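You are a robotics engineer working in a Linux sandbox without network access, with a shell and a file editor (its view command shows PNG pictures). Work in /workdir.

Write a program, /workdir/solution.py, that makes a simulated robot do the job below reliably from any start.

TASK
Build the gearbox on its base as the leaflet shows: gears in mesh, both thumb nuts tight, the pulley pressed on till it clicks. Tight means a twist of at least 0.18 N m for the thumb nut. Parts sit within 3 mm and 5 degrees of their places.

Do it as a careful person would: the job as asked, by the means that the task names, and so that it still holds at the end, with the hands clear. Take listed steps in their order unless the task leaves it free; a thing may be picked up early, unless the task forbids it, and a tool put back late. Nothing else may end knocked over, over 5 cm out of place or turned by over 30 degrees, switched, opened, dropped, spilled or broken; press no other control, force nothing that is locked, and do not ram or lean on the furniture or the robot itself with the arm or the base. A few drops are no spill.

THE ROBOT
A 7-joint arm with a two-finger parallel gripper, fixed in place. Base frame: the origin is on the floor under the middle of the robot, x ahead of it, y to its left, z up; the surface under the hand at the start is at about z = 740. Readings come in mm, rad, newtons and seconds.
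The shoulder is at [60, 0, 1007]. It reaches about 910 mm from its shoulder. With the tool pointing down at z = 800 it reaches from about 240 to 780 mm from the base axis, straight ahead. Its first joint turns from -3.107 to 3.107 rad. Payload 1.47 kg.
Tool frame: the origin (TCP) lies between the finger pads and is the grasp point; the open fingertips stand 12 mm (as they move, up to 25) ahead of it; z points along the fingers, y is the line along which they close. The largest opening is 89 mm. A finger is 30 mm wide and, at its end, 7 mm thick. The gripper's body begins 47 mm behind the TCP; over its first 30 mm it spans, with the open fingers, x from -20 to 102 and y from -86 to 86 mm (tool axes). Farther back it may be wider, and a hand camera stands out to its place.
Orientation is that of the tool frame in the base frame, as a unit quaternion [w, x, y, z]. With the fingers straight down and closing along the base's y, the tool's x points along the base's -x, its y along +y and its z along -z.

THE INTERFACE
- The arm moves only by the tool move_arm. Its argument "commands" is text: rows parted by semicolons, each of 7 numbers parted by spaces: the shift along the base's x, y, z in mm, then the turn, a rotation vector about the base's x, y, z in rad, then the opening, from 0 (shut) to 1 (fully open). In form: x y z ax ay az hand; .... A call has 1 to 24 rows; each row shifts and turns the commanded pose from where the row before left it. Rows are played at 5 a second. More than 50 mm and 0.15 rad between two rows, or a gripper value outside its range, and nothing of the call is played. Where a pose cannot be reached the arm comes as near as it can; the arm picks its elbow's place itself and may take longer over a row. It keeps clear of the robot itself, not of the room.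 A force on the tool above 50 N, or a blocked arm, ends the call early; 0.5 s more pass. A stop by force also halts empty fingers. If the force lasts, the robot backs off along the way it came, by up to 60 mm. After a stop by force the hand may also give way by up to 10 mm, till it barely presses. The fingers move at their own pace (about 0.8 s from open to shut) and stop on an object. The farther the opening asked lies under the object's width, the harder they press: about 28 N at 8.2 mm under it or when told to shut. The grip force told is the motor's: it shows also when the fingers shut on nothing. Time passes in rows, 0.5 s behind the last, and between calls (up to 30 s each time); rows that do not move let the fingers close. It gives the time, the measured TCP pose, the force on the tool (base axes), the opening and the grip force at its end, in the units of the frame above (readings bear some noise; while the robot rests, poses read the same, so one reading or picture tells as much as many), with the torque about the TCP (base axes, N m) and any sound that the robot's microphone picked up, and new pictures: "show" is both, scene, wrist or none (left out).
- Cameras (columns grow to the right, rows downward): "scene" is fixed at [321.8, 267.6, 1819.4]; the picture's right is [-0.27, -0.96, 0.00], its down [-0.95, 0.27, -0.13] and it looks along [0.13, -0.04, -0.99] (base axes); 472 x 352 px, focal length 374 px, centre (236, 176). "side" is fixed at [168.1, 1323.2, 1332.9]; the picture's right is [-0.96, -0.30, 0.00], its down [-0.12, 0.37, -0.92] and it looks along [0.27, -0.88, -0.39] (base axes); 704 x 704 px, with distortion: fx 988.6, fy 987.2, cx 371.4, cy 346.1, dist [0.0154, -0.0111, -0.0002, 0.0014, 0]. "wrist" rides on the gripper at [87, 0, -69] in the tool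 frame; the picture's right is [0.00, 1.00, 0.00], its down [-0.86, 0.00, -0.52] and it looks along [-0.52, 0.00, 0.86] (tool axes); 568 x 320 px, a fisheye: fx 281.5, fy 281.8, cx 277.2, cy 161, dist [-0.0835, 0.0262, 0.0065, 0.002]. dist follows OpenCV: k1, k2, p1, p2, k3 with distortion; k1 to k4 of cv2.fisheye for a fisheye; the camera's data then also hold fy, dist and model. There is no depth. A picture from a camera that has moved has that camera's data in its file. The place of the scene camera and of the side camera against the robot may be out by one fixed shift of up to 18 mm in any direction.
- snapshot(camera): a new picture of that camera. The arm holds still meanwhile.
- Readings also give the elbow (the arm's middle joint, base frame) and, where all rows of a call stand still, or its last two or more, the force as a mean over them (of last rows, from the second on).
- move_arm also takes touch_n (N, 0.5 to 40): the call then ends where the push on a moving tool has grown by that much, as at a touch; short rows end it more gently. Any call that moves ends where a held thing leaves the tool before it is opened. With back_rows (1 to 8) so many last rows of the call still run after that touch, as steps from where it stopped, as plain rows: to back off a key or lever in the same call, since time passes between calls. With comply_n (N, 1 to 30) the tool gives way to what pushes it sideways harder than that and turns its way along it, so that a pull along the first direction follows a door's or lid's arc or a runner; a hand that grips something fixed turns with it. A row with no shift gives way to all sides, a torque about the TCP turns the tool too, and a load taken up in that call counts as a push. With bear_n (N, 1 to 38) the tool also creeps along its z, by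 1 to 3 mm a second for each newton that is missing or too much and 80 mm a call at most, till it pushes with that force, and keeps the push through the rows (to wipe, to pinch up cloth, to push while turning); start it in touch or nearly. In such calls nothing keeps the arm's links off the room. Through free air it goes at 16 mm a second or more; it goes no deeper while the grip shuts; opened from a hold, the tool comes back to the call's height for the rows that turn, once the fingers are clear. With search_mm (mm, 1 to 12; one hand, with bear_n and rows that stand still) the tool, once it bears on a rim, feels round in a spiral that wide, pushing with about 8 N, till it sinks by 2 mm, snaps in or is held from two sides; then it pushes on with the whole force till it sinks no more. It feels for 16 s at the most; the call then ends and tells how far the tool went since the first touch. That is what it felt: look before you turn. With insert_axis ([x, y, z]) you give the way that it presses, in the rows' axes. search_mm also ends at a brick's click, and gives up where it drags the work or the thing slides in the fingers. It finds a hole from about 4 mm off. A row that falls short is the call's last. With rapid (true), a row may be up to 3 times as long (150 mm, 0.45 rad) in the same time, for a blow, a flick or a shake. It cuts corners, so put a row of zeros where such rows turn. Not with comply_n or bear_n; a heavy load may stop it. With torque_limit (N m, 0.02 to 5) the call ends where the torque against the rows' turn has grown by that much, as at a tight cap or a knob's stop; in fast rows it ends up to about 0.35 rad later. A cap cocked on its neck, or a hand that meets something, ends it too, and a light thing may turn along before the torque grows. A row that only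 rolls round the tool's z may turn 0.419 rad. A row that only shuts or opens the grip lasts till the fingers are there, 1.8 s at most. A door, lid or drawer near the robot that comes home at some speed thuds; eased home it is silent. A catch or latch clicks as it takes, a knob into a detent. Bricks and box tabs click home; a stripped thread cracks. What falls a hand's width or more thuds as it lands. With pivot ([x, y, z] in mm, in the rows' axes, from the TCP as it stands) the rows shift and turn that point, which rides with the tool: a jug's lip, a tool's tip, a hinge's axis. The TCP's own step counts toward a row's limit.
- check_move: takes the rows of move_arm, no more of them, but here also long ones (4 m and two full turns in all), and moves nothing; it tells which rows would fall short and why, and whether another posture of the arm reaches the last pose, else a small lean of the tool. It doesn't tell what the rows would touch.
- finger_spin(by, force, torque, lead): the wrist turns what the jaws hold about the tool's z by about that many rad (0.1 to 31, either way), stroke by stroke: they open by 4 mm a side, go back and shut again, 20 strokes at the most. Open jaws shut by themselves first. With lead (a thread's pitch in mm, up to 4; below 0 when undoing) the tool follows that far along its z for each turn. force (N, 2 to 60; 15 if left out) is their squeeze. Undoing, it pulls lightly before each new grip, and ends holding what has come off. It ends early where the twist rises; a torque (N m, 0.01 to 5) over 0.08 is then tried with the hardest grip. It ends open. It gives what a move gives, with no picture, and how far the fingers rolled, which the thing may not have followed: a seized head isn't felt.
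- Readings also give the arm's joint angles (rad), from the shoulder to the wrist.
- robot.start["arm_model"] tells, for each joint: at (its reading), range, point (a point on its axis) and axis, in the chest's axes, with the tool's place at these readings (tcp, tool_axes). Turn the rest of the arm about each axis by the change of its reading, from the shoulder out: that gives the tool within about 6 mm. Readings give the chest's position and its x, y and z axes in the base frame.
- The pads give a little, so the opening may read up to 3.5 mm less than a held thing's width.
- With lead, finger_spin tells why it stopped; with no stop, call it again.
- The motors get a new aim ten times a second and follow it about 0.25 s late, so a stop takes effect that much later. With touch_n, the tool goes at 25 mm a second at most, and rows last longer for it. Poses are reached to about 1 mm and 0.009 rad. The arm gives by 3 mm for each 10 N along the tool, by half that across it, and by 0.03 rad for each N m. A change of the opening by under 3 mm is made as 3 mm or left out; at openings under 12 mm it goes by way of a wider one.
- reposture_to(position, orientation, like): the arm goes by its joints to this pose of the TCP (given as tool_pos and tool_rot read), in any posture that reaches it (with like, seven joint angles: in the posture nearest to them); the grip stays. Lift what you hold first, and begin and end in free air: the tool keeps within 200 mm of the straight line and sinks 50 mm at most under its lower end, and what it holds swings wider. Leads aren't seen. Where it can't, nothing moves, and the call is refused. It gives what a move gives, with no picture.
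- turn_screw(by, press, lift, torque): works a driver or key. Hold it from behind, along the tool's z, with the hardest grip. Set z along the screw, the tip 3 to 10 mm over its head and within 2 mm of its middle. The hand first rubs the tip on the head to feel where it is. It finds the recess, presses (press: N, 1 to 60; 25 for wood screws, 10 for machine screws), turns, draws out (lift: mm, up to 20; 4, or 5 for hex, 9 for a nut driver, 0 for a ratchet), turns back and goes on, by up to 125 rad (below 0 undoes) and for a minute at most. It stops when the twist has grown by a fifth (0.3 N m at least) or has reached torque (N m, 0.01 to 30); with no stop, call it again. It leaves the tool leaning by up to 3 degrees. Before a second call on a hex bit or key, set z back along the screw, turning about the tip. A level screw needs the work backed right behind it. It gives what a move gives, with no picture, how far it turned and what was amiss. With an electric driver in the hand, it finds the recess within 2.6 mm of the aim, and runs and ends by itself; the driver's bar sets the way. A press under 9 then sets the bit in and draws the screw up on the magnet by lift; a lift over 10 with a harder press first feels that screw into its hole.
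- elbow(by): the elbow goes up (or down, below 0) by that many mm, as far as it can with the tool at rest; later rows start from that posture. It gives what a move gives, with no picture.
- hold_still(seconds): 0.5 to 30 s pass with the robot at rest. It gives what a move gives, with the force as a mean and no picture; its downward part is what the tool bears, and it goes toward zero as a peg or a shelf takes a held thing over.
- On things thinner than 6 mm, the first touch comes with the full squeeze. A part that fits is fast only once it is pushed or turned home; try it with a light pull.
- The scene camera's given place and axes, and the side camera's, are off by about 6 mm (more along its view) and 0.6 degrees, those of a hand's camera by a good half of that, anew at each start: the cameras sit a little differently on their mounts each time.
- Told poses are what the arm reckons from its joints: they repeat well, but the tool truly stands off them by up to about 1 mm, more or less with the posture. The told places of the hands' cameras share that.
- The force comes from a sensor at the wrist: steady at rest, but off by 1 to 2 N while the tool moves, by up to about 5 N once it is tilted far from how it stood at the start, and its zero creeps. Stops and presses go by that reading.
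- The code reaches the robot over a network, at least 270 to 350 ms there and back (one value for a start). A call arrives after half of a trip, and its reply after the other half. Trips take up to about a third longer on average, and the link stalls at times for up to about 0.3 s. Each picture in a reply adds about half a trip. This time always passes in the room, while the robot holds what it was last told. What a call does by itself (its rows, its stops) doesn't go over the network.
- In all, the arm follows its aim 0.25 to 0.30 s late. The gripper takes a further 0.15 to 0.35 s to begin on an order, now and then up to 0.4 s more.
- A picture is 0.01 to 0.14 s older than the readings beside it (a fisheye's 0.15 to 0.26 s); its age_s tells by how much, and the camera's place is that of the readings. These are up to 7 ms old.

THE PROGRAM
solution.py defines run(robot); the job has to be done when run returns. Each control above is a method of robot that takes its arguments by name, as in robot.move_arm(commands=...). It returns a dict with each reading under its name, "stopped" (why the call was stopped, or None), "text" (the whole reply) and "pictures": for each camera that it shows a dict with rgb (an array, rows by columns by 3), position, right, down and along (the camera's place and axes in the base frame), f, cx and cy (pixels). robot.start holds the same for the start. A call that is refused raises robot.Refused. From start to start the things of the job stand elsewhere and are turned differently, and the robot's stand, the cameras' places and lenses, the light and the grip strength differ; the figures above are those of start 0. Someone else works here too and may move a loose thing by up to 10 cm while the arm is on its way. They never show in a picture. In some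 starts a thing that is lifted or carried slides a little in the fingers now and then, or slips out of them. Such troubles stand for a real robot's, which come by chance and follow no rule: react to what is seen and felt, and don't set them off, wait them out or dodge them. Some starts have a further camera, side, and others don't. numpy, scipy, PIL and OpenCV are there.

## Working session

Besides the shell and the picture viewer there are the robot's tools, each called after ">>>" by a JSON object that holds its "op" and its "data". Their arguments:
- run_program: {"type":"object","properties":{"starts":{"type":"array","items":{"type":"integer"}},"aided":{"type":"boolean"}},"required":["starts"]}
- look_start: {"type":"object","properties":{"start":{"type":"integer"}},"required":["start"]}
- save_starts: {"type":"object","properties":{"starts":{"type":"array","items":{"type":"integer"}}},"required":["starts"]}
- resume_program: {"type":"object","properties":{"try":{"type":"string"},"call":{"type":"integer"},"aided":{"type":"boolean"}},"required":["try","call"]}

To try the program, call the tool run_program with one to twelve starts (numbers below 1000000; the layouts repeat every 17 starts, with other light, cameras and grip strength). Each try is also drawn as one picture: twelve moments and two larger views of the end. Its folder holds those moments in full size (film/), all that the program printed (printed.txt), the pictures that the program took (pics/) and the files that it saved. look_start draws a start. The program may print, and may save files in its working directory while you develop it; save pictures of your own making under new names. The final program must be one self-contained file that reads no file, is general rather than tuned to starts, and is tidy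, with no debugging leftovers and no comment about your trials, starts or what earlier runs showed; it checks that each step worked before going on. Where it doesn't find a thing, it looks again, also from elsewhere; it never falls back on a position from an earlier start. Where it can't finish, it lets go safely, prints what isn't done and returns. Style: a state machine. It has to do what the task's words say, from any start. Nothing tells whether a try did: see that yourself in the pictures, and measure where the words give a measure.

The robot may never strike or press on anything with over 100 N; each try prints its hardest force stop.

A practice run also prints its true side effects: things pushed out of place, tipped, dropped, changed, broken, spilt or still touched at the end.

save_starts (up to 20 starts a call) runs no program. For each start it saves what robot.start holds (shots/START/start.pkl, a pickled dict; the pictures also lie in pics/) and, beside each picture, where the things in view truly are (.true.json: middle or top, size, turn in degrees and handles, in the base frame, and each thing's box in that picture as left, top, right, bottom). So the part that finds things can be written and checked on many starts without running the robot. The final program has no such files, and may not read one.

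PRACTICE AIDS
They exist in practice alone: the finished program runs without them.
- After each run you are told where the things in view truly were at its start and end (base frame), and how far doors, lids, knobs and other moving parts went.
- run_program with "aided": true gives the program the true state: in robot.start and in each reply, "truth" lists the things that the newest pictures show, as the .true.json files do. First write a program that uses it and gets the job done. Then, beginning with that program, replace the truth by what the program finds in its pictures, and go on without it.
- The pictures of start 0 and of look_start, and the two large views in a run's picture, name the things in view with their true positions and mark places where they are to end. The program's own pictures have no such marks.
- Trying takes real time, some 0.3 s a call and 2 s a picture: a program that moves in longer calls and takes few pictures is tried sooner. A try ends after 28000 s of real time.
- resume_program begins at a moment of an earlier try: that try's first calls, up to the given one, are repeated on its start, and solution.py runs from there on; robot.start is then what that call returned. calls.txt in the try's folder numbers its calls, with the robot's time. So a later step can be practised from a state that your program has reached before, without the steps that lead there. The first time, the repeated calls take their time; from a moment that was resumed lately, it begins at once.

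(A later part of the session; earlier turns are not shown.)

```bash
cd /workdir; cat src/p7*.py
```

```text
# ---------------------------------------------------------------- the state machine

OVERVIEWS = ((470, 50), (450, -200), (430, 280))
CALIBRATION_POSES = ((0, -60, 100, 90, 35), (-10, -25, 95, 125, 0), (25, 10, 115, 65, -15), (-10, 0, 95, 0, 0),
                     (25, -10, 115, -65, -15), (-10, 25, 95, -115, 0), (0, 60, 100, -90, 35))  # from the base; heading, pitch
SURVEY_SHIFTS = ((0, 0, 0), (30, 35, 0), (-15, -35, 0))
CLEAR_Z = TABLE_Z + 108  # above every part
TIGHT, THREAD_PITCH = 0.18, 1.25
MAX_ATTEMPTS = MAX_HOPS = 14
HOPS = sorted((1.7 * vec(i + j / 2, 0.87 * j, 0) for i, j in grid(range(-6, 7), range(-6, 7))), key=lambda hop: norm(hop * (1, 2, 0)))


class State(Enum):
    CALIBRATE = auto()
    SURVEY = auto()
    SEARCH = auto()
    CHOOSE = auto()
    MEASURE = auto()
    APPROACH = auto()
    GRASP = auto()
    CARRY = auto()
    SET_DOWN = auto()
    ALIGN = auto()
    INSERT = auto()
    HOP = auto()
    MESH = auto()
    RELEASE = auto()
    VERIFY = auto()
    INSPECT = auto()
    SPIN = auto()
    TIGHTEN = auto()
    PRESS = auto()
    ADVANCE = auto()
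    RECOVER = auto()
    FINISH = auto()
    END = auto()


class Builder:
    """Each state is a method of the same name that does its work and names the next state."""

    def __init__(self, robot):
        self.robot, self.arm = robot, Arm(robot)
        self.todo, self.flaws = list(STEPS), []
        self.bench = self.terrain = self.wood = None
        self.plan = self.grip = self.place = self.last_seen = self.mate_phase = None
        self.views, self.snags = [], []
        self.attempts = self.surveys = self.hops = 0
        self.offset, self.turn, self.lift, self.tare = ORIGIN, 0.0, 0.0, ORIGIN
        self.felt_seated, self.spun = False, 0.0

    def run(self):
        state, troubles = State.CALIBRATE, 0
        while state is not State.END:
            try:
                state = getattr(self, state.name.lower())()
            except Dropped:
                state = State.RECOVER
            except (Bumped, self.robot.Refused):
                troubles += 1
                state = State.RECOVER if troubles < MAX_ATTEMPTS else State.FINISH
        undone = self.flaws + [f"{step.kind.name} not fitted" for step in self.todo]
        print("Not done: " + ", ".join(undone) if undone else "The gearbox is built.")

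    @property
    def step(self):
        return self.todo[0]

    @property
    def kinds_due(self):
        return [step.kind for step in self.todo]

    @property
    def kind(self):
        return self.plan.part.kind

    def seat_at(self, height):
        return self.bench.base @ Frame(vec(0, self.step.y, height))

    def retry(self, state):
        self.attempts += 1
        return state if self.attempts <= MAX_ATTEMPTS else State.FINISH

    # ------------------------------------------------------------ getting about and looking

    def travel(self, goal, then=(), **options):
        """Goes to the goal over everything in between, a held part no higher than it has to be."""
        cloud = [BODY, finger_points(round(self.arm.opening))] + ([self.grip.held.out(self.kind.skin)] if self.grip else [])
        all_known = len(self.bench.loose) + 1 >= len(self.todo)
        floor = TABLE_Z if self.grip and all_known else CLEAR_Z
        return self.arm.move(*way_over(self.terrain, self.arm, goal, np.vstack(cloud), floor), *then, step=32, **options)

    def untwist(self, leeway=0.0):
        """The elbow wanders as the arm goes about; it is brought back before a joint runs out."""
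        if self.arm.is_twisted(leeway):
            self.travel(Frame(vec(*OVERVIEWS[0], TABLE_Z + 220), tool_axes(0, 25 * DEG)))
            self.arm.straighten()

    def view(self):
        return name_colours(self.arm.view(), self.wood)

    def look_down(self, spots, heading=None):
        views = []
        for spot in spots:
            self.untwist(leeway=1.1)
            self.travel(viewpoint(self.terrain, spot, self.arm.heading if heading is None else heading), look=True)
            views.append(self.view())
        return views

    def back_off(self, look=False):
        """Rises straight up with the fingers as they are, and opens them once they are clear."""
        arm = self.arm
        arm.move(arm.aim.moved(UP * max(10, CLEAR_Z - arm.pose.out(finger_points(round(arm.opening)))[:, 2].min())), step=15)
        arm.move(grip=FULL_OPENING, look=look)

    def let_go(self, opening):
        self.grip = self.arm.load_width = None
        self.arm.move(grip=opening)

    def refit_base(self, views):
        """Follows the base, which is not fixed to the bench."""
        bench = self.bench
        near, far = (fit_pose(bench.gearbox, bench.base, views, SLIDING, blurs) for blurs in (FROM_NEAR, FROM_AFAR))
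        base, score = far if far[1] > 1.15 * near[1] else near
        if score < FAINT and (rough := find_base(views)):
            base, score = fit_pose(bench.gearbox, Frame(vec(*rough.p[:2], base.p[2]), rough.R), views, SLIDING, FROM_AFAR)
        if score > FAINT:
            bench.base = base

    # ------------------------------------------------------------ finding things

    def calibrate(self):
        """Finds the base, then the camera's true seat on the hand, then the deck's height by touch."""
        arm = self.arm
        for x, y in OVERVIEWS:
            arm.move(Frame(vec(x, y, TABLE_Z + 280), tool_axes(0, 25 * DEG)), grip=FULL_OPENING)
            arm.straighten()
            arm.move(look=True)
            self.wood = wood_colour([arm.view()])
            base = find_base([self.view()])
            if base is None:
                continue
            views = []
            for *offset, heading, pitch in CALIBRATION_POSES:
                arm.move(Frame(base.p + offset, tool_axes(heading * DEG, pitch * DEG)), look=True)
                views.append(arm.view())
            base, mount, score = calibrate(views, base)
            if score > 0.4:
                error = self.touch_deck(base)
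                arm.mount = mount.moved(-UP * error)
                self.bench = Bench(Frame(base.p + UP * error, rot(UP * base.yaw)))
                self.terrain = self.bench.terrain()
                return State.SURVEY
        return State.FINISH

    def touch_deck(self, base):
        """How much higher the fingertips find the deck than the camera did."""
        arm = self.arm
        touch = Frame(base.p + UP * tip_reach(32), tool_axes(base.yaw - math.pi / 2))
        arm.move(touch.moved(UP * 80), touch.moved(UP * 5), grip=32)
        arm.move(touch.moved(UP * -4), step=0.6, touch_n=3)
        error = np.clip(arm.pose.p[2] - touch.p[2], -2, 2)
        self.back_off()
        return error

    def survey(self):
        """Looks over the whole bench, each time from somewhat different places and for fainter signs."""
        self.surveys += 1
        if self.surveys > len(SURVEY_SHIFTS):
            return State.FINISH
        rows = [(-115, y, 0) for y in range(-400, 401, 100)] + [(45, y, 0) for y in range(350, -351, -100)]
        views = self.look_down(self.bench.base.p + rows + SURVEY_SHIFTS[self.surveys - 1], math.pi / 2)
        if not self.bench.boards:
            self.bench.chart(views)
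        self.bench.take_stock(views, self.kinds_due, self.bench.base.p, 330, 560, LIKELY - 0.04 * (self.surveys - 1))
        self.terrain = self.bench.terrain()
        return State.CHOOSE

    def search(self):
        """Looks around the place where a part was last seen."""
        self.terrain = self.bench.terrain()
        views = self.look_down(self.last_seen + 80 * compass(np.arange(5) * 0.4 * math.pi + self.attempts))
        self.bench.take_stock(views, self.kinds_due, self.last_seen, 150, 150, PROBABLE)
        self.terrain = self.bench.terrain()
        return State.SURVEY if self.kind in self.bench.missing(self.kinds_due) and self.surveys < len(SURVEY_SHIFTS) else State.CHOOSE

    # ------------------------------------------------------------ picking a part up

    def goals(self, part):
        """Where the part may go: to its seat if it is due, else to a spot on the bench."""
        step, seats = self.step, []
        if part.kind is step.kind:
            drop = max(0.5, min((step.mouth, *step.ledges)) - step.seat - 4.5)
            seats = [Goal(way, 25 * DEG, drop=drop, final=True) for way in both_ways(part.kind, self.seat_at(step.seat))]
        return seats + resting_goals(part, self.bench.roomy_spots(self.terrain))

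    def plan_for(self, part):
        return plan_transfer(part, self.goals(part), self.bench.terrain(without=part), self.snags)

    def best_plan(self):
        """The handiest of the parts that lie on the gearbox, else of those that are due, else of their neighbours."""
        bench = self.bench
        strays = [part for part in bench.loose if bench.over_base(part.skin, 5)]
        for wanted in filter(None, (strays, [part for part in bench.loose if part.kind is self.step.kind])):
            neighbours = sorted((part for part in bench.loose if part not in wanted), key=lambda part: norm(part.skin - wanted[0].centre).min())
            for parts in [wanted] + [[part] for part in neighbours[:3] if norm(part.skin - wanted[0].centre).min() < 80]:
                plans = list(filter(None, (self.plan_for(part) for part in parts if not bench.is_covered(part))))
                if plans:
                    return min(plans, key=lambda plan: plan.cost - 2 * plan.part.score)
        return None

    def choose(self):
        self.terrain = self.bench.terrain()
        self.untwist()
        plan = self.best_plan()
        if plan is None:
            return State.SURVEY
        self.plan = plan
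        if self.step.mate or self.attempts:
            self.look_at_gearbox()
        return self.retry(State.MEASURE)

    def look_at_gearbox(self):
        """Notes where the base stands and how the teeth stand that the next gear has to mesh with."""
        mates = [part for part in self.bench.built if part.kind is self.step.mate]
        views = self.look_down((mates[0].pose if mates else self.bench.base).out([(-12, 0, 0), (12, 0, 0)]))
        self.refit_base(views)
        for mate in (part for part in self.bench.built if part.kind is self.step.mate):
            self.mate_phase = tooth_phase([band for band in mate.kind.bands if band.teeth][-1], mate.pose, views)

    def measure(self):
        """Looks at the part from above: it may have been moved."""
        part, heading = self.plan.part, heading_of(self.plan.pick.tool)
        self.last_seen = part.centre
        self.views = self.look_down(part.centre + 45 * compass(heading + vec(-1, 1) * math.pi / 2), heading)
        if part.pose.tilt > 0.01:
            self.views += self.look_down([part.centre + 85 * compass(heading)], heading)
        self.bench.loose.remove(part)
        part = find_again(part, self.views)
        if part is None:
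            return State.SEARCH
        if self.is_seated(part):
            return self.after_seating(part)
        self.bench.loose.append(part)
        plan = self.plan_for(part)
        self.plan = plan or self.plan
        return State.APPROACH if plan else State.CHOOSE

    def approach(self):
        """Comes close, ready to grip, and measures the part once more."""
        part, pick = self.plan.part, self.plan.pick
        self.terrain = self.bench.terrain()
        hover = pick.tool.moved(-pick.tool.axis * (tip_reach(pick.opening) + 14 - pick.tool.into(part.skin)[:, 2].min()))
        hover = hover.moved(UP * max(0, -headroom(self.terrain, hover.p, hover.R, pick.opening, 1)))
        self.travel(hover.moved(UP * max(0, CLEAR_Z + 35 - hover.p[2])), [hover], grip=pick.opening, look=True)
        view = self.view()
        view.hide([solid for other in self.bench.in_front_of(part, view) for solid in other.solids], grow=2)
        closer = best_of(refine(part.kind, part.pose, self.views + [view], blurs) for blurs in (FROM_NEAR, FROM_AFAR))
        if closer.score < 0.7 * part.score or norm(closer.centre - part.centre) > 4:
            self.snags.append(pick.tool)
            self.back_off()
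            return self.retry(State.MEASURE)
        shift = Frame(closer.centre, swing(part.pose.axis, closer.pose.axis * np.sign(closer.pose.axis @ part.pose.axis)))
        pick.tool = (closer.pose @ part.pose.inverse() if part.kind is PLATE else shift @ Frame(-part.centre)) @ pick.tool
        return State.GRASP

    def grasp(self):
        arm, plan = self.arm, self.plan
        tool = plan.pick.tool
        self.bench.loose.remove(plan.part)
        lined_up = tool.moved(tool.axis * tool.into(arm.aim.p)[2])
        if not arm.move(lined_up, tool.moved(-tool.axis * 4), tool.moved(-tool.axis * 2), tool, touch_n=4):
            arm.move(tool, step=1, touch_n=3)
        if norm(arm.pose.p - tool.p) < 2.5:
            arm.move(grip=0)
            held = plan.grip.held.moved(arm.pose.into(tool.p) * (1, 0, 1))
            if abs(arm.opening - plan.grip.width) < 2.5 and self.lift_free(Grip(held, plan.grip.width)):
                return State.CARRY
            self.let_go(plan.pick.opening)
        self.snags.append(tool)
        self.back_off()
        return State.SEARCH

    def lift_free(self, grip):
        """Lifts the gripped part a little; one that holds fast is put back."""
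        arm = self.arm
        start, tare = arm.aim, arm.force[2]
        self.grip, self.hops, arm.load_width = grip, 0, arm.opening
        self.terrain = self.bench.terrain()
        if not arm.move(start.moved(UP * 16), step=8, touch_n=9):
            stuck = arm.force[2] < tare - 8
            arm.move(start.moved(UP * (0 if stuck else 16)), step=8)
            return not stuck
        return True

    def carry(self):
        """Brings the part over its seat or, if the grip does not allow that, over a free spot."""
        self.place = best_place(self.kind, self.grip, self.goals(self.plan.part), self.terrain)
        if self.place is None:
            return State.RECOVER
        load, final = (self.place.tool @ self.grip.held).out(self.kind.skin), self.place.goal.final
        height = max(-self.terrain.gaps(load, 1).min(), final * (self.step.mouth - self.step.seat))
        self.travel(self.place.tool.moved(UP * (height + 12)), look=final)
        return State.ALIGN if final else State.SET_DOWN

    def set_down(self):
        arm, place = self.arm, self.place
        arm.move(place.tool.moved(UP * -4), step=1.5, touch_n=3)
        pose = arm.pose @ self.grip.held
        self.let_go(place.opening + 4)
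        self.back_off()
        self.bench.loose.append(Part(self.kind, pose, LIKELY))
        return State.CHOOSE

    # ------------------------------------------------------------ putting it in

    def align(self):
        """Looks whether the part has slid down in the fingers, and where the base now stands."""
        view, kind = self.view(), self.kind
        expected, sag = view.tool @ self.grip.held, -unit(UP + view.tool.R @ self.plan.pick.tool.R[2])
        fits = [fit_part(kind, expected.moved(slide * sag), [view], freedoms([5 * sag, view.tool.R[:, 1]])) for slide in (0, 3, 6, 9)]
        seen = best_of(fits) if best_of(fits).score > max(0.3, 1.25 * fits[0].score) else fits[0]
        slide = (seen.centre - expected.out(kind.middle)) @ sag
        if slide > 1.5:
            self.grip.held = view.tool.inverse() @ expected.moved(slide * sag)
        self.offset, self.turn, self.lift, self.tare = ORIGIN, 0.0, 0.0, self.arm.force
        if self.step.mate:
            phase = tooth_phase(kind.bands[0], seen.pose, [view]) + wrap(heading_of(self.place.tool) - heading_of(view.tool))
            towards, teeth = self.bench.base.yaw - math.pi / 2, kind.bands[0].teeth
            self.turn = wrap(math.pi - 12 * (self.mate_phase - towards) - teeth * (phase - towards - math.pi)) / teeth
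        view.hide(seen.solids, grow=4)
        self.refit_base([view])
        if kind is PLATE:
            self.turn = wrap(self.bench.base.yaw - (self.place.tool @ self.grip.held).yaw, math.pi)
        return State.INSERT

    def tool_at(self, height):
        """The tool pose that has the part upright over its seat, with its foot at this height."""
        load = self.place.tool @ self.grip.held
        upright = swing(load.axis, self.place.goal.pose.axis) @ load.R
        middle = self.seat_at(height).out(self.kind.middle) + self.offset
        return Frame(middle, rot(UP * self.turn) @ upright) @ Frame(-self.kind.middle) @ self.grip.held.inverse()

    def height(self):
        return self.arm.pose.p[2] - self.tool_at(0).p[2]

    def lower(self, goal, push):
        """Lifts the part if it has caught, then lowers it till it is stopped, slowly wherever it may catch."""
        heights, catches = [self.height() + self.lift] * 2, vec(self.step.mouth, self.step.seat, *self.step.ledges)
        while heights[-1] > goal:
            heights.append(max(goal, heights[-1] - np.clip(abs(catches - heights[-1]).min() - 2, 0.7, 40)))
        self.arm.move(self.arm.aim.moved(UP * self.lift), *map(self.tool_at, heights), touch_n=push)
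        self.lift = 0.0
        return heights[0] - self.height()

    def insert(self):
        """Lowers the part onto its seat, giving way to what pushes it sideways."""
        step = self.step
        goal = step.seat + self.place.drop
        for push in (3, 4, 5, 7, 9):
            progress = self.lower(goal - 0.3, push)
            height, sideways = self.height(), (self.arm.force - self.tare) * (1, 1, 0)
            self.felt_seated = height < goal + 1.5
            if self.felt_seated:
                return State.RELEASE
            if any(abs(height - ledge) < 1.5 for ledge in step.ledges):
                return State.MESH
            if norm(sideways) < 1 and (height > step.mouth - 1 or (progress < 0.5 and push > 4)):
                break
            self.offset = self.offset + 0.15 * sideways
        if height < min((step.mouth, *step.ledges)) - 2 and height < max(goal + 5, step.mouth - 10):
            return State.RELEASE
        return State.MESH if step.ledges and height < step.mouth - 10 else State.HOP

    def hop(self):
        """The part has met a rim: tries again a little to the side."""
        self.hops += 1
        self.offset, self.lift = rot(UP * self.arm.heading) @ HOPS[self.hops], 3.0
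        return State.INSERT if self.hops <= MAX_HOPS else State.RECOVER

    def mesh(self):
        """Turns a gear on: pressed lightly on the hexagon till its flats drop in, or lifted off the other gear's teeth."""
        self.hops += 1
        height, pitch = self.height(), 2 * math.pi / self.kind.bands[0].teeth
        if self.kind is OUTPUT_GEAR and self.hops % 4:
            first = self.turn + pitch * round(2.5 - self.turn / pitch)
            poses = [self.tool_at(height + 3)]
            for self.turn, rise in [(first, 3)] + [(first - pitch * n / 4, -0.9) for n in range(21)]:
                poses.append(self.tool_at(height + rise))
            self.arm.move(*poses)
        else:
            self.turn, self.lift = self.turn + 0.38 * pitch * (1 if self.turn < 2 * pitch else -9.5), 1.2
        return State.INSERT if self.hops <= MAX_HOPS else State.RECOVER

    def release(self):
        self.let_go(self.place.opening)
        self.back_off(look=True)
        return State.VERIFY if self.felt_seated else State.INSPECT

    def fits_over_seat(self, views):
        step = self.step
        return [fit_part(step.kind, self.seat_at(height), views, RISING) for height in np.arange(step.home, step.mouth + 3, 3)]

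    def verify(self):
        """Looks whether a part that was felt going in does sit at its seat."""
        fits = self.fits_over_seat([self.view()])
        seated, best = best_of(filter(self.is_seated, fits)), best_of(fits)
        if seated and seated.score > FAINT and (seated.score > 0.8 * best.score or norm(seated.centre - best.centre) < 2.5):
            return self.after_seating(seated)
        return State.INSPECT

    def inspect(self):
        """Looks at the seat from both sides; a part that is cocked or caught higher up counts as loose again."""
        bench, seat = self.bench, self.seat_at(self.step.seat)
        self.terrain, self.last_seen = bench.terrain(), seat.p
        views = [self.view(), *self.look_down(seat.out([(-60, 0, 0), (60, 0, 0)]))]
        self.refit_base(views)
        part = self.part_over_seat(views)
        if self.is_seated(part) and part.score > (FAINT if self.felt_seated else LIKELY):
            return self.after_seating(part)
        if part.score < PROBABLE:
            return State.SEARCH
        bench.loose.append(part)
        return State.CHOOSE

    def part_over_seat(self, views):
        """The best account of what is at the seat; a shaft has to show beyond its bearing, whose rings look like a collar."""
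        kind, fits = self.step.kind, self.fits_over_seat(views)
        guess = best_of(fits).pose
        fits += [refine(kind, guess.moved(UP * rise, 5 * DEG * lean), views, FROM_AFAR) for rise in (0, 7) for lean in (ORIGIN, X, -X, Y, -Y)]
        caught = None if kind is PLATE else fit_any_way(kind, guess.out(kind.heart), views, guess.p[2] - vec(0, 5))
        seated, best = best_of(filter(self.is_seated, fits)), best_of(fits + [caught])
        part = seated if seated and seated.score > 0.82 * best.score else best
        if is_slender(kind) and not kind.bore:
            for view in views:
                view.hide([self.seat_at(self.step.mouth).out(circle(BEARING.radius, 0)[0])], grow=1)
            part.score = fit_part(kind, part.pose, views, RISING).score
        return part

    def is_seated(self, part):
        x, y, z = self.seat_at(0).into(part.pose.p)
        return part.kind is self.step.kind and part.pose.tilt < 0.15 and math.hypot(x, y) < 3 and self.step.home - 3 < z < self.step.seat + 2.5

    def after_seating(self, part):
        if part.kind is NUT:
            return State.TIGHTEN if self.spun and self.bench.base.into(part.pose.p)[2] < self.step.home + 2.5 else State.SPIN
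        return State.PRESS if part.kind is PULLEY and not self.has_clicked() else State.ADVANCE

    # ------------------------------------------------------------ driving it home

    def over_seat(self, tips, opening):
        """The tool straight down over this step's seat, with the fingertips at this height."""
        return Frame(self.seat_at(tips + tip_reach(opening)).p, tool_axes(self.bench.base.yaw + math.pi / 2))

    def reach_nut(self):
        """Puts the open fingers around the nut; tells whether they got there."""
        around = self.over_seat(self.step.home + 8, 28)
        if norm(self.arm.pose.p - around.p) > 10:
            self.travel(around.moved(UP * 25), grip=38)
        return self.arm.move(around, step=4, touch_n=5) or self.arm.move(around, step=1, touch_n=5)

    def spin(self):
        """Runs the nut down its thread; one that has bound too early is cocked and is run back first."""
        arm = self.arm
        if self.spun and self.reach_nut():
            arm.adopt(self.robot.finger_spin(by=-min(self.spun + math.pi, 31), force=28))
            arm.move(grip=38)
        self.spun = 0.0
        while self.spun < 20 * math.pi and self.reach_nut():
            arm.adopt(self.robot.finger_spin(by=4 * math.pi, force=25, torque=0.25, lead=THREAD_PITCH))
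            self.spun += max(arm.reply["fingers rolled"], 1.0)
            if arm.reply["stopped"]:
                break
        self.back_off(look=True)
        return self.retry(State.VERIFY)

    def tighten(self):
        """Twists the nut with the hardest grip till the fingers slip, and reads the twist that it has taken."""
        arm, twists, self.spun = self.arm, [0.0, 0.0], 0.0
        while len(twists) < 30 and twists[-2] < TIGHT + 0.015 and self.reach_nut():
            zero = arm.twist
            arm.move(grip=0)
            for angle in [90] + [4] * 9:
                arm.move(arm.aim.moved(turn=UP * -angle * DEG))
                twists = sorted(twists + [arm.twist - zero])
                if twists[-2] > TIGHT + 0.03:
                    break
            arm.move(grip=38)
        self.back_off()
        if twists[-2] < TIGHT and self.attempts < 6:
            return self.retry(State.VERIFY)
        if twists[-2] < TIGHT:
            self.flaws.append(f"thumb nut twisted with {twists[-2]:.2f} N m only")
        return State.ADVANCE

    def press(self):
        """Presses the pulley down with the fingertips on both sides of the shaft till it clicks."""
        arm = self.arm
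        on_top = self.over_seat(self.step.seat + PULLEY.height, 14)
        self.travel(on_top.moved(UP * 15), grip=14)
        arm.move(on_top.moved(UP * -1), step=1.5, touch_n=3)
        for push in (14, 20, 26, 32, 38):
            if not self.has_clicked():
                arm.move(rest=8, bear_n=push)
        arm.resync()
        self.back_off(look=True)
        return self.retry(State.VERIFY)

    def has_clicked(self):
        return any("snap" in sound or "click" in sound for sound in self.arm.sounds)

    def advance(self):
        step = self.todo.pop(0)
        self.bench.gearbox.parts.append(Part(step.kind, Frame(vec(0, step.y, step.home))))
        self.attempts = self.surveys = 0
        self.snags, self.spun, self.arm.sounds = [], 0.0, []
        return State.CHOOSE if self.todo else State.FINISH

    # ------------------------------------------------------------ trouble and the end

    def recover(self):
        """Gets the hand empty and clear; a part that it still holds is laid on the bench."""
        arm, grip = self.arm, self.grip
        if self.plan is None:
            arm.move(arm.aim.moved(UP * max(1, TABLE_Z + 250 - arm.aim.p[2])))
            arm.straighten()
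            return State.CALIBRATE
        if grip and arm.opening > arm.load_width - 3:
            self.place = best_place(self.kind, grip, [goal for goal in self.goals(self.plan.part) if not goal.final], self.terrain)
            self.place = self.place or self.plan.pick
            self.untwist(leeway=1.1)
            self.travel(self.place.tool.moved(UP * 20))
            return State.SET_DOWN
        self.last_seen, self.felt_seated = (arm.pose @ grip.held).out(self.kind.middle) if grip else arm.pose.p, False
        at_seat = self.kind is self.step.kind and norm((self.last_seen - self.seat_at(0).p)[:2]) < 10
        self.let_go(min(arm.opening + 8, FULL_OPENING))
        self.back_off(look=at_seat)
        return State.INSPECT if at_seat else State.SEARCH

    def finish(self):
        with contextlib.suppress(Bumped, self.robot.Refused):
            self.let_go(min(self.arm.opening + 8, FULL_OPENING))
            self.arm.move(self.arm.aim.moved(UP * 80))
        return State.END


def run(robot):
    Builder(robot).run()
```

>>> {"op": "run_program", "data": {"starts": [125,133,106,115,151,152,103,111], "aided": true}}

```text
start 125: the program ran to its end; ended at 542 s after 182 calls; force stops 0; side effects: none; picture: runs/025_start125/film.png
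truly, at the start (base frame, mm): flange bearing middle [635.0, 453.0, 746.0], turned -145.0 degrees; flange bearing middle [588.0, 278.0, 757.0], turned -79.0 degrees; flange bearing middle [460.0, 320.0, 757.0], turned -90.0 degrees; flange bearing middle [581.0, 331.0, 757.0], turned 89.0 degrees; flange bearing middle [535.0, 248.0, 757.0], turned -152.0 degrees; flange bearing middle [494.0, 456.0, 746.0], turned 161.0 degrees; pinion shaft middle [642.0, 380.0, 791.0], turned -90.0 degrees; plain shaft middle [642.0, 320.0, 787.0], turned -90.0 degrees; hex shaft middle [642.0, 260.0, 794.0], turned -90.0 degrees; double gear middle [456.0, -116.0, 763.0], turned -30.0 degrees; wide spacer middle [702.0, -301.0, 746.0], turned 50.0 degrees; output gear middle [466.0, -264.0, 763.0], turned 6.0 degrees; narrow spacer middle [642.0, -204.0, 757.0], turned -90.0 degrees; long standoff middle [642.0, -108.0, 775.0], turned -90.0 degrees; long standoff middle [642.0, -156.0, 775.0], turned -90.0 degrees; bearing plate middle [570.0, -180.0, 764.0], turned -90.0 degrees
truly, at the end (base frame, mm): flange bearing middle [635.0, 453.0, 746.0], turned -145.0 degrees; flange bearing middle [585.0, 32.0, 764.0], turned -18.0 degrees; flange bearing middle [460.0, 320.0, 757.0], turned -90.0 degrees; flange bearing middle [585.0, 70.0, 764.0], turned 38.0 degrees; flange bearing middle [585.0, 109.0, 764.0], turned -151.0 degrees; flange bearing middle [494.0, 456.0, 746.0], turned 161.0 degrees; pinion shaft middle [585.0, 109.0, 797.0], turned -90.0 degrees; plain shaft middle [585.0, 70.0, 793.0], turned -90.0 degrees; hex shaft middle [585.0, 32.0, 800.0], turned -90.0 degrees; double gear middle [456.0, -116.0, 763.0], turned -30.0 degrees; wide spacer middle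 [702.0, -301.0, 746.0], turned 50.0 degrees; output gear middle [466.0, -264.0, 763.0], turned 6.0 degrees; narrow spacer middle [642.0, -204.0, 757.0], turned -90.0 degrees; long standoff middle [642.0, -108.0, 775.0], turned -90.0 degrees; long standoff middle [642.0, -156.0, 775.0], turned -90.0 degrees; bearing plate middle [570.0, -180.0, 764.0], turned -90.0 degrees
Not done: wide spacer not fitted, double gear not fitted, narrow spacer not fitted, output gear not fitted, long standoff not fitted, long standoff not fitted, bearing plate not fitted, flange bearing not fitted, flange bearing not fitted, flange bearing not fitted, thumb nut not fitted, thumb nut not fitted, pulley not fitted

start 133: the program ran to its end; ended at 1422 s after 338 calls; force stops 0; side effects: none; picture: runs/025_start133/film.png
truly, at the start (base frame, mm): flange bearing middle [594.0, 352.0, 746.0], turned -135.0 degrees; flange bearing middle [457.0, 312.0, 757.0], turned 67.0 degrees; flange bearing middle [468.0, 252.0, 757.0], turned 129.0 degrees; flange bearing middle [518.0, 220.0, 757.0], turned -90.0 degrees; flange bearing middle [459.0, 183.0, 757.0], turned 149.0 degrees; flange bearing middle [533.0, 350.0, 746.0], turned 177.0 degrees; pinion shaft middle [532.0, 134.0, 790.0], turned -47.0 degrees; plain shaft middle [642.0, 220.0, 787.0], turned -90.0 degrees; hex shaft middle [642.0, 160.0, 794.0], turned -90.0 degrees; double gear middle [456.0, -205.0, 763.0], turned -97.0 degrees; wide spacer middle [700.0, -340.0, 746.0], turned 60.0 degrees; output gear middle [684.0, -423.0, 752.0], turned 30.0 degrees; narrow spacer middle [627.0, -307.0, 757.0], turned 169.0 degrees; long standoff middle [642.0, -184.0, 775.0], turned 102.0 degrees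; long standoff middle [642.0, -256.0, 775.0], turned -90.0 degrees; bearing plate middle [570.0, -280.0, 764.0], turned -90.0 degrees
truly, at the end (base frame, mm): flange bearing middle [584.0, 8.0, 817.0], turned -134.0 degrees; flange bearing middle [584.0, -68.0, 764.0], turned 93.0 degrees; flange bearing middle [584.0, -30.0, 817.0], turned 128.0 degrees; flange bearing middle [584.0, 9.0, 764.0], turned -90.0 degrees; flange bearing middle [584.0, -69.0, 817.0], turned 146.0 degrees; flange bearing middle [584.0, -30.0, 764.0], turned 177.0 degrees; pinion shaft middle [584.0, 9.0, 797.0], turned -46.0 degrees; plain shaft middle [584.0, -30.0, 793.0], turned -94.0 degrees; hex shaft middle [584.0, -68.0, 800.0], turned -124.0 degrees; double gear middle [584.0, -30.0, 784.0], turned -84.0 degrees; wide spacer middle [584.0, -68.0, 778.0], turned 125.0 degrees; output gear middle [584.0, -69.0, 796.0], turned 114.0 degrees; narrow spacer middle [584.0, -30.0, 802.0], turned -130.0 degrees; long standoff middle [584.0, -110.0, 786.0], turned 102.0 degrees; long standoff middle [584.0, 50.0, 786.0], turned -80.0 degrees; bearing plate middle [584.0, -30.0, 813.0], turned -90.0 degrees
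The gearbox is built.

start 106: the program ran to its end; ended at 1339 s after 338 calls; force stops 0; side effects: none; picture: runs/025_start106/film.png
truly, at the start (base frame, mm): flange bearing middle [482.0, 550.0, 746.0], turned 29.0 degrees; flange bearing middle [539.0, 537.0, 746.0], turned -43.0 degrees; flange bearing middle [652.0, 550.0, 746.0], turned -106.0 degrees; flange bearing middle [518.0, 420.0, 757.0], turned -90.0 degrees; flange bearing middle [456.0, 434.0, 757.0], turned -33.0 degrees; flange bearing middle [581.0, 354.0, 757.0], turned -134.0 degrees; pinion shaft middle [642.0, 480.0, 791.0], turned -90.0 degrees; plain shaft middle [642.0, 420.0, 787.0], turned -90.0 degrees; hex shaft middle [642.0, 360.0, 794.0], turned -90.0 degrees; double gear middle [480.0, -32.0, 763.0], turned -90.0 degrees; wide spacer middle [629.0, -204.0, 746.0], turned -40.0 degrees; output gear middle [466.0, -210.0, 752.0], turned 26.0 degrees; narrow spacer middle [642.0, -104.0, 757.0], turned -90.0 degrees; long standoff middle [642.0, -8.0, 775.0], turned -90.0 degrees; long standoff middle [456.0, 51.0, 747.0], turned 1.0 degrees; bearing plate middle [570.0, -80.0, 764.0], turned -90.0 degrees
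truly, at the end (base frame, mm): flange bearing middle [584.0, 170.0, 817.0], turned -57.0 degrees; flange bearing middle [584.0, 208.0, 817.0], turned -41.0 degrees; flange bearing middle [584.0, 131.0, 817.0], turned -74.0 degrees; flange bearing middle [584.0, 170.0, 764.0], turned -90.0 degrees; flange bearing middle [584.0, 209.0, 764.0], turned -33.0 degrees; flange bearing middle [584.0, 132.0, 764.0], turned -94.0 degrees; pinion shaft middle [584.0, 208.0, 797.0], turned -71.0 degrees; plain shaft middle [584.0, 170.0, 793.0], turned -59.0 degrees; hex shaft middle [584.0, 131.0, 800.0], turned -89.0 degrees; double gear middle [584.0, 170.0, 784.0], turned -87.0 degrees; wide spacer middle [584.0, 132.0, 778.0], turned -40.0 degrees; output gear middle [584.0, 131.0, 796.0], turned 33.0 degrees; narrow spacer middle [584.0, 170.0, 802.0], turned -90.0 degrees; long standoff middle [584.0, 250.0, 786.0], turned -101.0 degrees; long standoff middle [584.0, 90.0, 786.0], turned -23.0 degrees; bearing plate middle [584.0, 170.0, 813.0], turned -90.0 degrees
The gearbox is built.

start 115: the program ran to its end; ended at 1301 s after 336 calls; force stops 0; side effects: none; picture: runs/025_start115/film.png
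truly, at the start (base frame, mm): flange bearing middle [494.0, 324.0, 757.0], turned 74.0 degrees; flange bearing middle [495.0, 404.0, 746.0], turned -23.0 degrees; flange bearing middle [460.0, 270.0, 757.0], turned -90.0 degrees; flange bearing middle [561.0, 295.0, 757.0], turned 178.0 degrees; flange bearing middle [460.0, 210.0, 757.0], turned -90.0 degrees; flange bearing middle [518.0, 210.0, 757.0], turned -90.0 degrees; pinion shaft middle [642.0, 330.0, 791.0], turned -90.0 degrees; plain shaft middle [642.0, 270.0, 787.0], turned -90.0 degrees; hex shaft middle [642.0, 210.0, 794.0], turned -90.0 degrees; double gear middle [478.0, -168.0, 763.0], turned -94.0 degrees; wide spacer middle [430.0, -372.0, 746.0], turned -8.0 degrees; output gear middle [690.0, -334.0, 752.0], turned -104.0 degrees; narrow spacer middle [634.0, -251.0, 757.0], turned -94.0 degrees; long standoff middle [641.0, -155.0, 775.0], turned -94.0 degrees; long standoff middle [633.0, -190.0, 775.0], turned -42.0 degrees; bearing plate middle [564.0, -222.0, 764.0], turned -94.0 degrees
truly, at the end (base frame, mm): flange bearing middle [584.0, 21.0, 764.0], turned 74.0 degrees; flange bearing middle [584.0, 59.0, 817.0], turned -37.0 degrees; flange bearing middle [584.0, 21.0, 817.0], turned -90.0 degrees; flange bearing middle [585.0, -18.0, 764.0], turned 176.0 degrees; flange bearing middle [585.0, -18.0, 817.0], turned -93.0 degrees; flange bearing middle [584.0, 59.0, 764.0], turned -130.0 degrees; pinion shaft middle [584.0, 59.0, 797.0], turned -89.0 degrees; plain shaft middle [584.0, 21.0, 793.0], turned -90.0 degrees; hex shaft middle [585.0, -18.0, 800.0], turned -172.0 degrees; double gear middle [584.0, 21.0, 784.0], turned -77.0 degrees; wide spacer middle [585.0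, -18.0, 778.0], turned -60.0 degrees; output gear middle [585.0, -18.0, 796.0], turned -54.0 degrees; narrow spacer middle [584.0, 21.0, 802.0], turned -84.0 degrees; long standoff middle [585.0, -59.0, 786.0], turned -103.0 degrees; long standoff middle [584.0, 101.0, 786.0], turned -42.0 degrees; bearing plate middle [585.0, 21.0, 813.0], turned -90.0 degrees
The gearbox is built.

start 151: the program ran to its end; ended at 1197 s after 316 calls; force stops 0; side effects: none; picture: runs/025_start151/film.png
truly, at the start (base frame, mm): flange bearing middle [407.0, 350.0, 757.0], turned -7.0 degrees; flange bearing middle [425.0, 241.0, 757.0], turned -93.0 degrees; flange bearing middle [463.0, 338.0, 757.0], turned 96.0 degrees; flange bearing middle [420.0, 454.0, 746.0], turned -32.0 degrees; flange bearing middle [518.0, 242.0, 757.0], turned 60.0 degrees; flange bearing middle [468.0, 260.0, 757.0], turned -90.0 degrees; pinion shaft middle [484.0, 429.0, 779.0], turned 133.0 degrees; plain shaft middle [592.0, 320.0, 787.0], turned -90.0 degrees; hex shaft middle [592.0, 260.0, 794.0], turned -90.0 degrees; double gear middle [437.0, -120.0, 763.0], turned -85.0 degrees; wide spacer middle [397.0, -239.0, 757.0], turned 130.0 degrees; output gear middle [645.0, -289.0, 752.0], turned 151.0 degrees; narrow spacer middle [604.0, -179.0, 757.0], turned -85.0 degrees; long standoff middle [596.0, -83.0, 775.0], turned -85.0 degrees; long standoff middle [600.0, -131.0, 775.0], turned -85.0 degrees; bearing plate middle [530.0, -160.0, 764.0], turned -85.0 degrees
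truly, at the end (base frame, mm): flange bearing middle [535.0, 109.0, 817.0], turned -48.0 degrees; flange bearing middle [535.0, 32.0, 817.0], turned -93.0 degrees; flange bearing middle [535.0, 70.0, 764.0], turned 96.0 degrees; flange bearing middle [535.0, 109.0, 764.0], turned -41.0 degrees; flange bearing middle [535.0, 32.0, 764.0], turned 59.0 degrees; flange bearing middle [535.0, 70.0, 817.0], turned -59.0 degrees; pinion shaft middle [535.0, 109.0, 797.0], turned 134.0 degrees; plain shaft middle [535.0, 70.0, 793.0], turned -88.0 degrees; hex shaft middle [535.0, 32.0, 800.0], turned -118.0 degrees; double gear middle [535.0, 70.0, 784.0], turned -97.0 degrees; wide spacer middle [535.0, 32.0, 778.0], turned 122.0 degrees; output gear middle [535.0, 32.0, 796.0], turned 120.0 degrees; narrow spacer middle [535.0, 70.0, 802.0], turned -84.0 degrees; long standoff middle [535.0, -10.0, 786.0], turned -85.0 degrees; long standoff middle [535.0, 150.0, 786.0], turned 55.0 degrees; bearing plate middle [535.0, 70.0, 813.0], turned -90.0 degrees
The gearbox is built.

start 152: the program ran to its end; ended at 644 s after 196 calls; force stops 0; side effects: none; picture: runs/025_start152/film.png
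truly, at the start (base frame, mm): flange bearing middle [500.0, 228.0, 757.0], turned 149.0 degrees; flange bearing middle [418.0, 280.0, 757.0], turned -90.0 degrees; flange bearing middle [366.0, 254.0, 757.0], turned -7.0 degrees; flange bearing middle [414.0, 203.0, 757.0], turned -173.0 degrees; flange bearing middle [360.0, 160.0, 757.0], turned -90.0 degrees; flange bearing middle [460.0, 289.0, 757.0], turned -88.0 degrees; pinion shaft middle [463.0, 331.0, 779.0], turned 1.0 degrees; plain shaft middle [542.0, 220.0, 787.0], turned -90.0 degrees; hex shaft middle [542.0, 160.0, 794.0], turned -90.0 degrees; double gear middle [369.0, -246.0, 763.0], turned -47.0 degrees; wide spacer middle [584.0, -340.0, 749.0], turned -89.0 degrees; output gear middle [466.0, -436.0, 752.0], turned -146.0 degrees; narrow spacer middle [543.0, -224.0, 757.0], turned -39.0 degrees; long standoff middle [524.0, -188.0, 775.0], turned 150.0 degrees; long standoff middle [542.0, -256.0, 775.0], turned -90.0 degrees; bearing plate middle [470.0, -280.0, 764.0], turned -90.0 degrees
truly, at the end (base frame, mm): flange bearing middle [485.0, 9.0, 764.0], turned -128.0 degrees; flange bearing middle [485.0, -30.0, 764.0], turned -39.0 degrees; flange bearing middle [366.0, 254.0, 757.0], turned -7.0 degrees; flange bearing middle [414.0, 203.0, 757.0], turned -173.0 degrees; flange bearing middle [360.0, 160.0, 757.0], turned -90.0 degrees; flange bearing middle [485.0, -68.0, 764.0], turned -86.0 degrees; pinion shaft middle [485.0, 9.0, 797.0], turned 1.0 degrees; plain shaft middle [485.0, -30.0, 793.0], turned -89.0 degrees; hex shaft middle [485.0, -68.0, 800.0], turned -90.0 degrees; double gear middle [369.0, -246.0, 763.0], turned -47.0 degrees; wide spacer middle [584.0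, -340.0, 749.0], turned -89.0 degrees; output gear middle [466.0, -436.0, 752.0], turned -146.0 degrees; narrow spacer middle [543.0, -224.0, 757.0], turned -39.0 degrees; long standoff middle [524.0, -188.0, 775.0], turned 150.0 degrees; long standoff middle [542.0, -256.0, 775.0], turned -90.0 degrees; bearing plate middle [470.0, -280.0, 764.0], turned -90.0 degrees
Not done: wide spacer not fitted, double gear not fitted, narrow spacer not fitted, output gear not fitted, long standoff not fitted, long standoff not fitted, bearing plate not fitted, flange bearing not fitted, flange bearing not fitted, flange bearing not fitted, thumb nut not fitted, thumb nut not fitted, pulley not fitted

start 103: the program ran to its end; ended at 1326 s after 315 calls; force stops 0; side effects: none; picture: runs/025_start103/film.png
truly, at the start (base frame, mm): flange bearing middle [510.0, 380.0, 757.0], turned -90.0 degrees; flange bearing middle [642.0, 454.0, 746.0], turned 112.0 degrees; flange bearing middle [523.0, 308.0, 757.0], turned -155.0 degrees; flange bearing middle [568.0, 320.0, 757.0], turned -90.0 degrees; flange bearing middle [510.0, 260.0, 757.0], turned -90.0 degrees; flange bearing middle [581.0, 225.0, 757.0], turned 36.0 degrees; pinion shaft middle [701.0, 443.0, 779.0], turned 146.0 degrees; plain shaft middle [692.0, 320.0, 787.0], turned -90.0 degrees; hex shaft middle [692.0, 260.0, 794.0], turned -90.0 degrees; double gear middle [530.0, -132.0, 763.0], turned -90.0 degrees; wide spacer middle [642.0, -318.0, 746.0], turned -140.0 degrees; output gear middle [547.0, -243.0, 763.0], turned 86.0 degrees; narrow spacer middle [692.0, -204.0, 757.0], turned -90.0 degrees; long standoff middle [692.0, -108.0, 775.0], turned -90.0 degrees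; long standoff middle [692.0, -156.0, 775.0], turned -90.0 degrees; bearing plate middle [620.0, -180.0, 764.0], turned -90.0 degrees
truly, at the end (base frame, mm): flange bearing middle [635.0, 108.0, 817.0], turned -109.0 degrees; flange bearing middle [635.0, 31.0, 817.0], turned 109.0 degrees; flange bearing middle [635.0, 32.0, 764.0], turned -159.0 degrees; flange bearing middle [635.0, 70.0, 764.0], turned -49.0 degrees; flange bearing middle [635.0, 70.0, 817.0], turned -90.0 degrees; flange bearing middle [635.0, 109.0, 764.0], turned 37.0 degrees; pinion shaft middle [635.0, 109.0, 797.0], turned -155.0 degrees; plain shaft middle [635.0, 70.0, 793.0], turned -72.0 degrees; hex shaft middle [635.0, 32.0, 800.0], turned -132.0 degrees; double gear middle [635.0, 70.0, 784.0], turned -72.0 degrees; wide spacer middle [635.0, 31.0, 778.0], turned -171.0 degrees; output gear middle [635.0, 32.0, 796.0], turned 51.0 degrees; narrow spacer middle [635.0, 70.0, 802.0], turned -87.0 degrees; long standoff middle [634.0, -10.0, 786.0], turned -100.0 degrees; long standoff middle [635.0, 151.0, 786.0], turned -91.0 degrees; bearing plate middle [635.0, 70.0, 813.0], turned -90.0 degrees
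The gearbox is built.

start 111: the program ran to its end; ended at 1299 s after 336 calls; force stops 0; side effects: none; picture: runs/025_start111/film.png
truly, at the start (base frame, mm): flange bearing middle [473.0, 397.0, 746.0], turned -160.0 degrees; flange bearing middle [413.0, 251.0, 757.0], turned 152.0 degrees; flange bearing middle [407.0, 353.0, 757.0], turned 94.0 degrees; flange bearing middle [470.0, 266.0, 757.0], turned -89.0 degrees; flange bearing middle [596.0, 380.0, 749.0], turned -89.0 degrees; flange bearing middle [475.0, 171.0, 757.0], turned 165.0 degrees; pinion shaft middle [529.0, 374.0, 779.0], turned 97.0 degrees; plain shaft middle [594.0, 268.0, 787.0], turned -89.0 degrees; hex shaft middle [595.0, 208.0, 794.0], turned -89.0 degrees; double gear middle [430.0, -182.0, 763.0], turned -90.0 degrees; wide spacer middle [438.0, -328.0, 757.0], turned -86.0 degrees; output gear middle [576.0, -371.0, 752.0], turned -175.0 degrees; narrow spacer middle [592.0, -272.0, 757.0], turned -21.0 degrees; long standoff middle [578.0, -135.0, 775.0], turned 160.0 degrees; long standoff middle [592.0, -206.0, 775.0], turned -90.0 degrees; bearing plate middle [520.0, -230.0, 764.0], turned -90.0 degrees
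truly, at the end (base frame, mm): flange bearing middle [534.0, 59.0, 764.0], turned -179.0 degrees; flange bearing middle [534.0, 20.0, 817.0], turned 154.0 degrees; flange bearing middle [534.0, -18.0, 764.0], turned 91.0 degrees; flange bearing middle [534.0, 20.0, 764.0], turned -89.0 degrees; flange bearing middle [534.0, -18.0, 817.0], turned -94.0 degrees; flange bearing middle [534.0, 59.0, 817.0], turned 165.0 degrees; pinion shaft middle [534.0, 59.0, 797.0], turned 97.0 degrees; plain shaft middle [534.0, 20.0, 793.0], turned -89.0 degrees; hex shaft middle [534.0, -18.0, 800.0], turned 85.0 degrees; double gear middle [534.0, 20.0, 784.0], turned -68.0 degrees; wide spacer middle [534.0, -19.0, 778.0], turned 108.0 degrees; output gear middle [534.0, -18.0, 796.0], turned -156.0 degrees; narrow spacer middle [534.0, 20.0, 802.0], turned -23.0 degrees; long standoff middle [534.0, -59.0, 786.0], turned -60.0 degrees; long standoff middle [534.0, 100.0, 786.0], turned -80.0 degrees; bearing plate middle [534.0, 20.0, 813.0], turned -90.0 degrees
The gearbox is built.
```

```bash
cd /workdir; python3 dev/odd.py 25 | grep -v " hop " | grep -v " press " | cut -c1-200
```

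```text
== 025_start103
#15 0 survey ->CHOOSE missing [] thumb nut:0.65T52 cpu28
9 mesh 34.7/22.0
#229 16 spin ->VERIFY +++0.646:848.8:the twist at the wrist rose to the torqu
#241 16 tighten ->ADVANC -0.02 -0.01 -0.02 0.14 0.18 0.15 0.2 0.18 0.21 -0.01 -0.02 -0.01
#253 17 measure ->APPROA thumb nut [-85.8 358.3 -10.3] T51 s0.67 c5.4 w28.2 sl30 h83 t22 o38.2 True
#265 17 spin ->VERIFY +12.566:850.1:
#274 17 spin ->VERIFY -17.453:851.4: ++5.533:848.9:the twist at the wrist rose to the torqu
#286 17 tighten ->ADVANC 0.01 0.01 0.03 0.23 0.22 0.23 0.01 0.01 0.01
END 315 calls [] 0 left
== 025_start106
#15 0 survey ->CHOOSE missing [] stan:0.65T90 cpu30
#163 11 measure ->APPROA standoff [-129.1 -120. -15.3] T90 s0.66 c10.1 w14 sl120 h91 t30 o24.0 True |true [0.5 0.5 0. ] T90 cpu11
#193 13 carry EXC Dropped() stopped in row 8: the held thing left the tool; the commanded pose is now the measured one [-0.4 0.4 0.7] 0.0
#194 13 recover ->SEARCH last [-64.1 248.5 25.3]
#197 13 search ->CHOOSE missing []
#215 14 measure ->APPROA bearing [-90.8 301.7 1.6] T67 s0.70 c5.5 w28 sl30 h171 t37 o38.0 True |true [0.9 -0.3 0. ] T67 cpu3
#256 16 spin ->VERIFY +++0.628:850.3:the twist at the wrist rose to the torqu
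#267 16 tighten ->ADVANC 0.03 0.04 0.07 0.17 0.2 0.24 0.22 0.19 0.13 0.21 0.2 0.24 0.22 0.02 0.03 0.02
#294 17 spin ->VERIFY +++7.4:848.3:the twist at the wrist rose to the torqu
#305 17 tighten ->ADVANC 0.01 0.03 -0.03 0.21 0.17 0.17 0.25 0.25 0.02 0.02 0.02
END 338 calls [] 0 left
== 025_start111
#15 0 survey ->CHOOSE missing [] cpu27
#144 9 approach ->MEASUR shift [0. 0. 0.] 0.45/T0/z739.8 0.46/T0/z740.0
#147 9 measure ->SEARCH output gear [41.4 -390.8 -10. ] T0 s0.94 c0.8 w22 sl0 h70 t0 o32.0 True
#149 9 search ->CHOOSE missing []
9 mesh 35.9/22.0
9 mesh 36.3/22.0
9 mesh 36.0/22.0
9 mesh 36.0/22.0
9 mesh 34.6/22.0
#238 15 measure ->APPROA bearing [61.1 360. -12.6] T16 s0.80 c3.1 w28 sl10 h92 t6 o38.0 True |true [0.3 -0.2 -0.4] T16
#262 16 spin ->VERIFY +++0.192:848.6:the twist at the wrist rose to the torqu
#273 16 tighten ->ADVANC -0.02 -0.01 0.01 0.25 0.26 -0.03 -0.02 -0.02
#293 17 spin ->VERIFY +++4.608:848.6:the twist at the wrist rose to the torqu
#304 17 tighten ->ADVANC -0.02 -0.02 0.0 0.19 0.18 0.14 0.12 0.18 0.23 0.21 -0.02 -0.02 -0.03
END 336 calls [] 0 left
== 025_start115
#15 0 survey ->CHOOSE missing [] stan:0.38 cpu55
#35 0 approach ->MEASUR shift [0. 0. 0.] 0.29/T7/z750.8 0.33/T0/z751.0
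#38 0 measure ->SEARCH bearing [-67. 189.8 -4.6] T0 s0.80 c2.0 w28 sl0 h90 t0 o38.0 True
#40 0 search ->CHOOSE missing ['plain shaft']
#92 4 choose ->SURVEY pinion shaft [56.9 309.9 27.9] T0 s0.79 J3 -0.1
#92 4 survey ->CHOOSE missing []
9 mesh 35.4/22.0
9 mesh 34.5/22.0
#264 16 spin ->VERIFY +++0.175:849.4:the twist at the wrist rose to the torqu
#275 16 tighten ->ADVANC 0.0 0.01 0.02 0.2 0.27 0.24 0.0 0.01 0.01
#295 17 spin ->VERIFY +++0.175:848.7:the twist at the wrist rose to the torqu
#306 17 tighten ->ADVANC 0.01 0.01 0.02 0.24 0.22 0.26 0.01 0.01 0.01
END 336 calls [] 0 left
== 025_start125
#15 0 survey ->CHOOSE missing [] cpu33
#33 0 measure EXC Bumped() None [0.2 -0.4 0.3] 88.9
#34 0 recover ->SEARCH last [27.8 -405.3 255.2]
#37 0 search EXC Bumped() None [-0.2 -0.3 -0.1]
#38 0 recover ->SEARCH last [26.3 -404.2 263.6]
#41 0 search EXC Bumped() None [0.1 -0.3 -0.2]
#42 0 recover ->SEARCH last [23.8 -403.3 269.6]
#45 0 search EXC Bumped() None [0.1 -0.4 0. ]
#46 0 recover ->SEARCH last [21.7 -402.9 276. ]
#49 0 search EXC Bumped() None [0.1 -0.5 0. ]
#50 0 recover ->SEARCH last [20. -402. 280.4]
#53 0 search ->CHOOSE missing []
#129 6 choose ->SURVEY hex shaft [56.8 189.9 30.9] T0 s0.72 J3 -0.1
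#129 6 survey ->CHOOSE missing []
#146 6 choose ->SURVEY hex shaft [56.8 189.9 30.9] T0 s0.72 J3 -0.2
#146 6 survey ->CHOOSE missing []
#163 6 choose ->SURVEY hex shaft [56.8 189.9 30.9] T0 s0.72 J3 0.0
#163 6 survey ->CHOOSE missing []
#180 6 choose ->SURVEY hex shaft [56.8 189.9 30.9] T0 s0.72 J3 0.1
#180 6 survey ->FINISH missing []
END 182 calls [] 13 left
== 025_start133
#15 0 survey ->CHOOSE missing [] cpu26
#57 2 approach ->MEASUR shift [0. 0. 0.] 0.32/T0/z751.0 0.25/T24/z748.0
#60 2 measure ->SEARCH bearing [-127.8 341.3 -4.7] T0 s0.81 c2.0 w28 sl0 h90 t0 o38.0 True
#62 2 search ->CHOOSE missing []
9 mesh 34.9/22.0
#246 16 spin ->VERIFY +++9.023:850.2: 4.922:849.3:the twist at the wrist rose to the torqu
#260 16 tighten ->ADVANC 0.01 0.01 -0.03 0.2 0.17 0.14 0.14 0.16 0.13 0.17 0.2 0.25 0.18 0.01 -0.01 -0.01 0.22 0.01 0.0 -0.02
#291 17 spin ->VERIFY +++8.622:848.3:the twist at the wrist rose to the torqu
#302 17 tighten ->ADVANC 0.01 0.01 0.05 0.15 0.14 0.13 0.15 0.21 0.18 0.16 0.23 0.14 0.14 0.01 0.0 0.0
END 338 calls [] 0 left
== 025_start151
#15 0 survey ->CHOOSE missing [] stan:0.36 cpu59
9 mesh 34.9/22.0
#241 16 spin ->VERIFY +++0.175:847.8:the twist at the wrist rose to the torqu
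#252 16 tighten ->ADVANC 0.01 0.02 0.02 0.13 0.2 0.19 0.18 0.23 0.27 0.01 0.01 0.01
#275 17 spin ->VERIFY +++0.698:849.8:the twist at the wrist rose to the torqu
#286 17 tighten ->ADVANC 0.0 0.02 -0.02 0.19 0.2 0.24 0.23 0.02 0.02 0.01
END 316 calls [] 0 left
== 025_start152
#15 0 survey ->CHOOSE missing [] wide spac:0.62T90 cpu37
#46 0 insert ->RELEAS h -2.6/-5.0 F[0.1 -0.1 0.5] off[0. -0. 0.] stops 3
#49 0 release ->INSPEC
#52 0 inspect ->ADVANC z -0.4 s0.78 views 2 |true [-0.2 1.2 -0.1] T0
#61 1 align ->INSERT dheld [0. -0. 2.8] dbase [-0.3 0.5 0. ]/0.82 [-0. -0. 0.3]-0/0.37 [-0. 0.1 2.8]-0/0.75 |true [-0. 1.7 -0.2] T0
#78 2 insert ->RELEAS h -5.0/-5.0 F[0.5 -3.2 0.7] off[-0. -0.7 0. ] stops 3
#120 6 choose ->SURVEY hex shaft [57.1 189.6 30.4] T0 s0.64 J3 -0.5
#120 6 survey ->CHOOSE missing []
#138 6 choose ->SURVEY hex shaft [57.1 189.6 30.4] T0 s0.64 J3 -0.5
#143 6 survey ->CHOOSE missing []
#164 6 choose ->SURVEY hex shaft [57.1 189.6 30.4] T0 s0.64 J3 -0.2
#166 6 survey ->CHOOSE missing []
#189 6 choose ->SURVEY hex shaft [57.1 189.6 30.4] T0 s0.64 J3 -0.4
#194 6 survey ->FINISH missing []
END 196 calls [] 13 left
```

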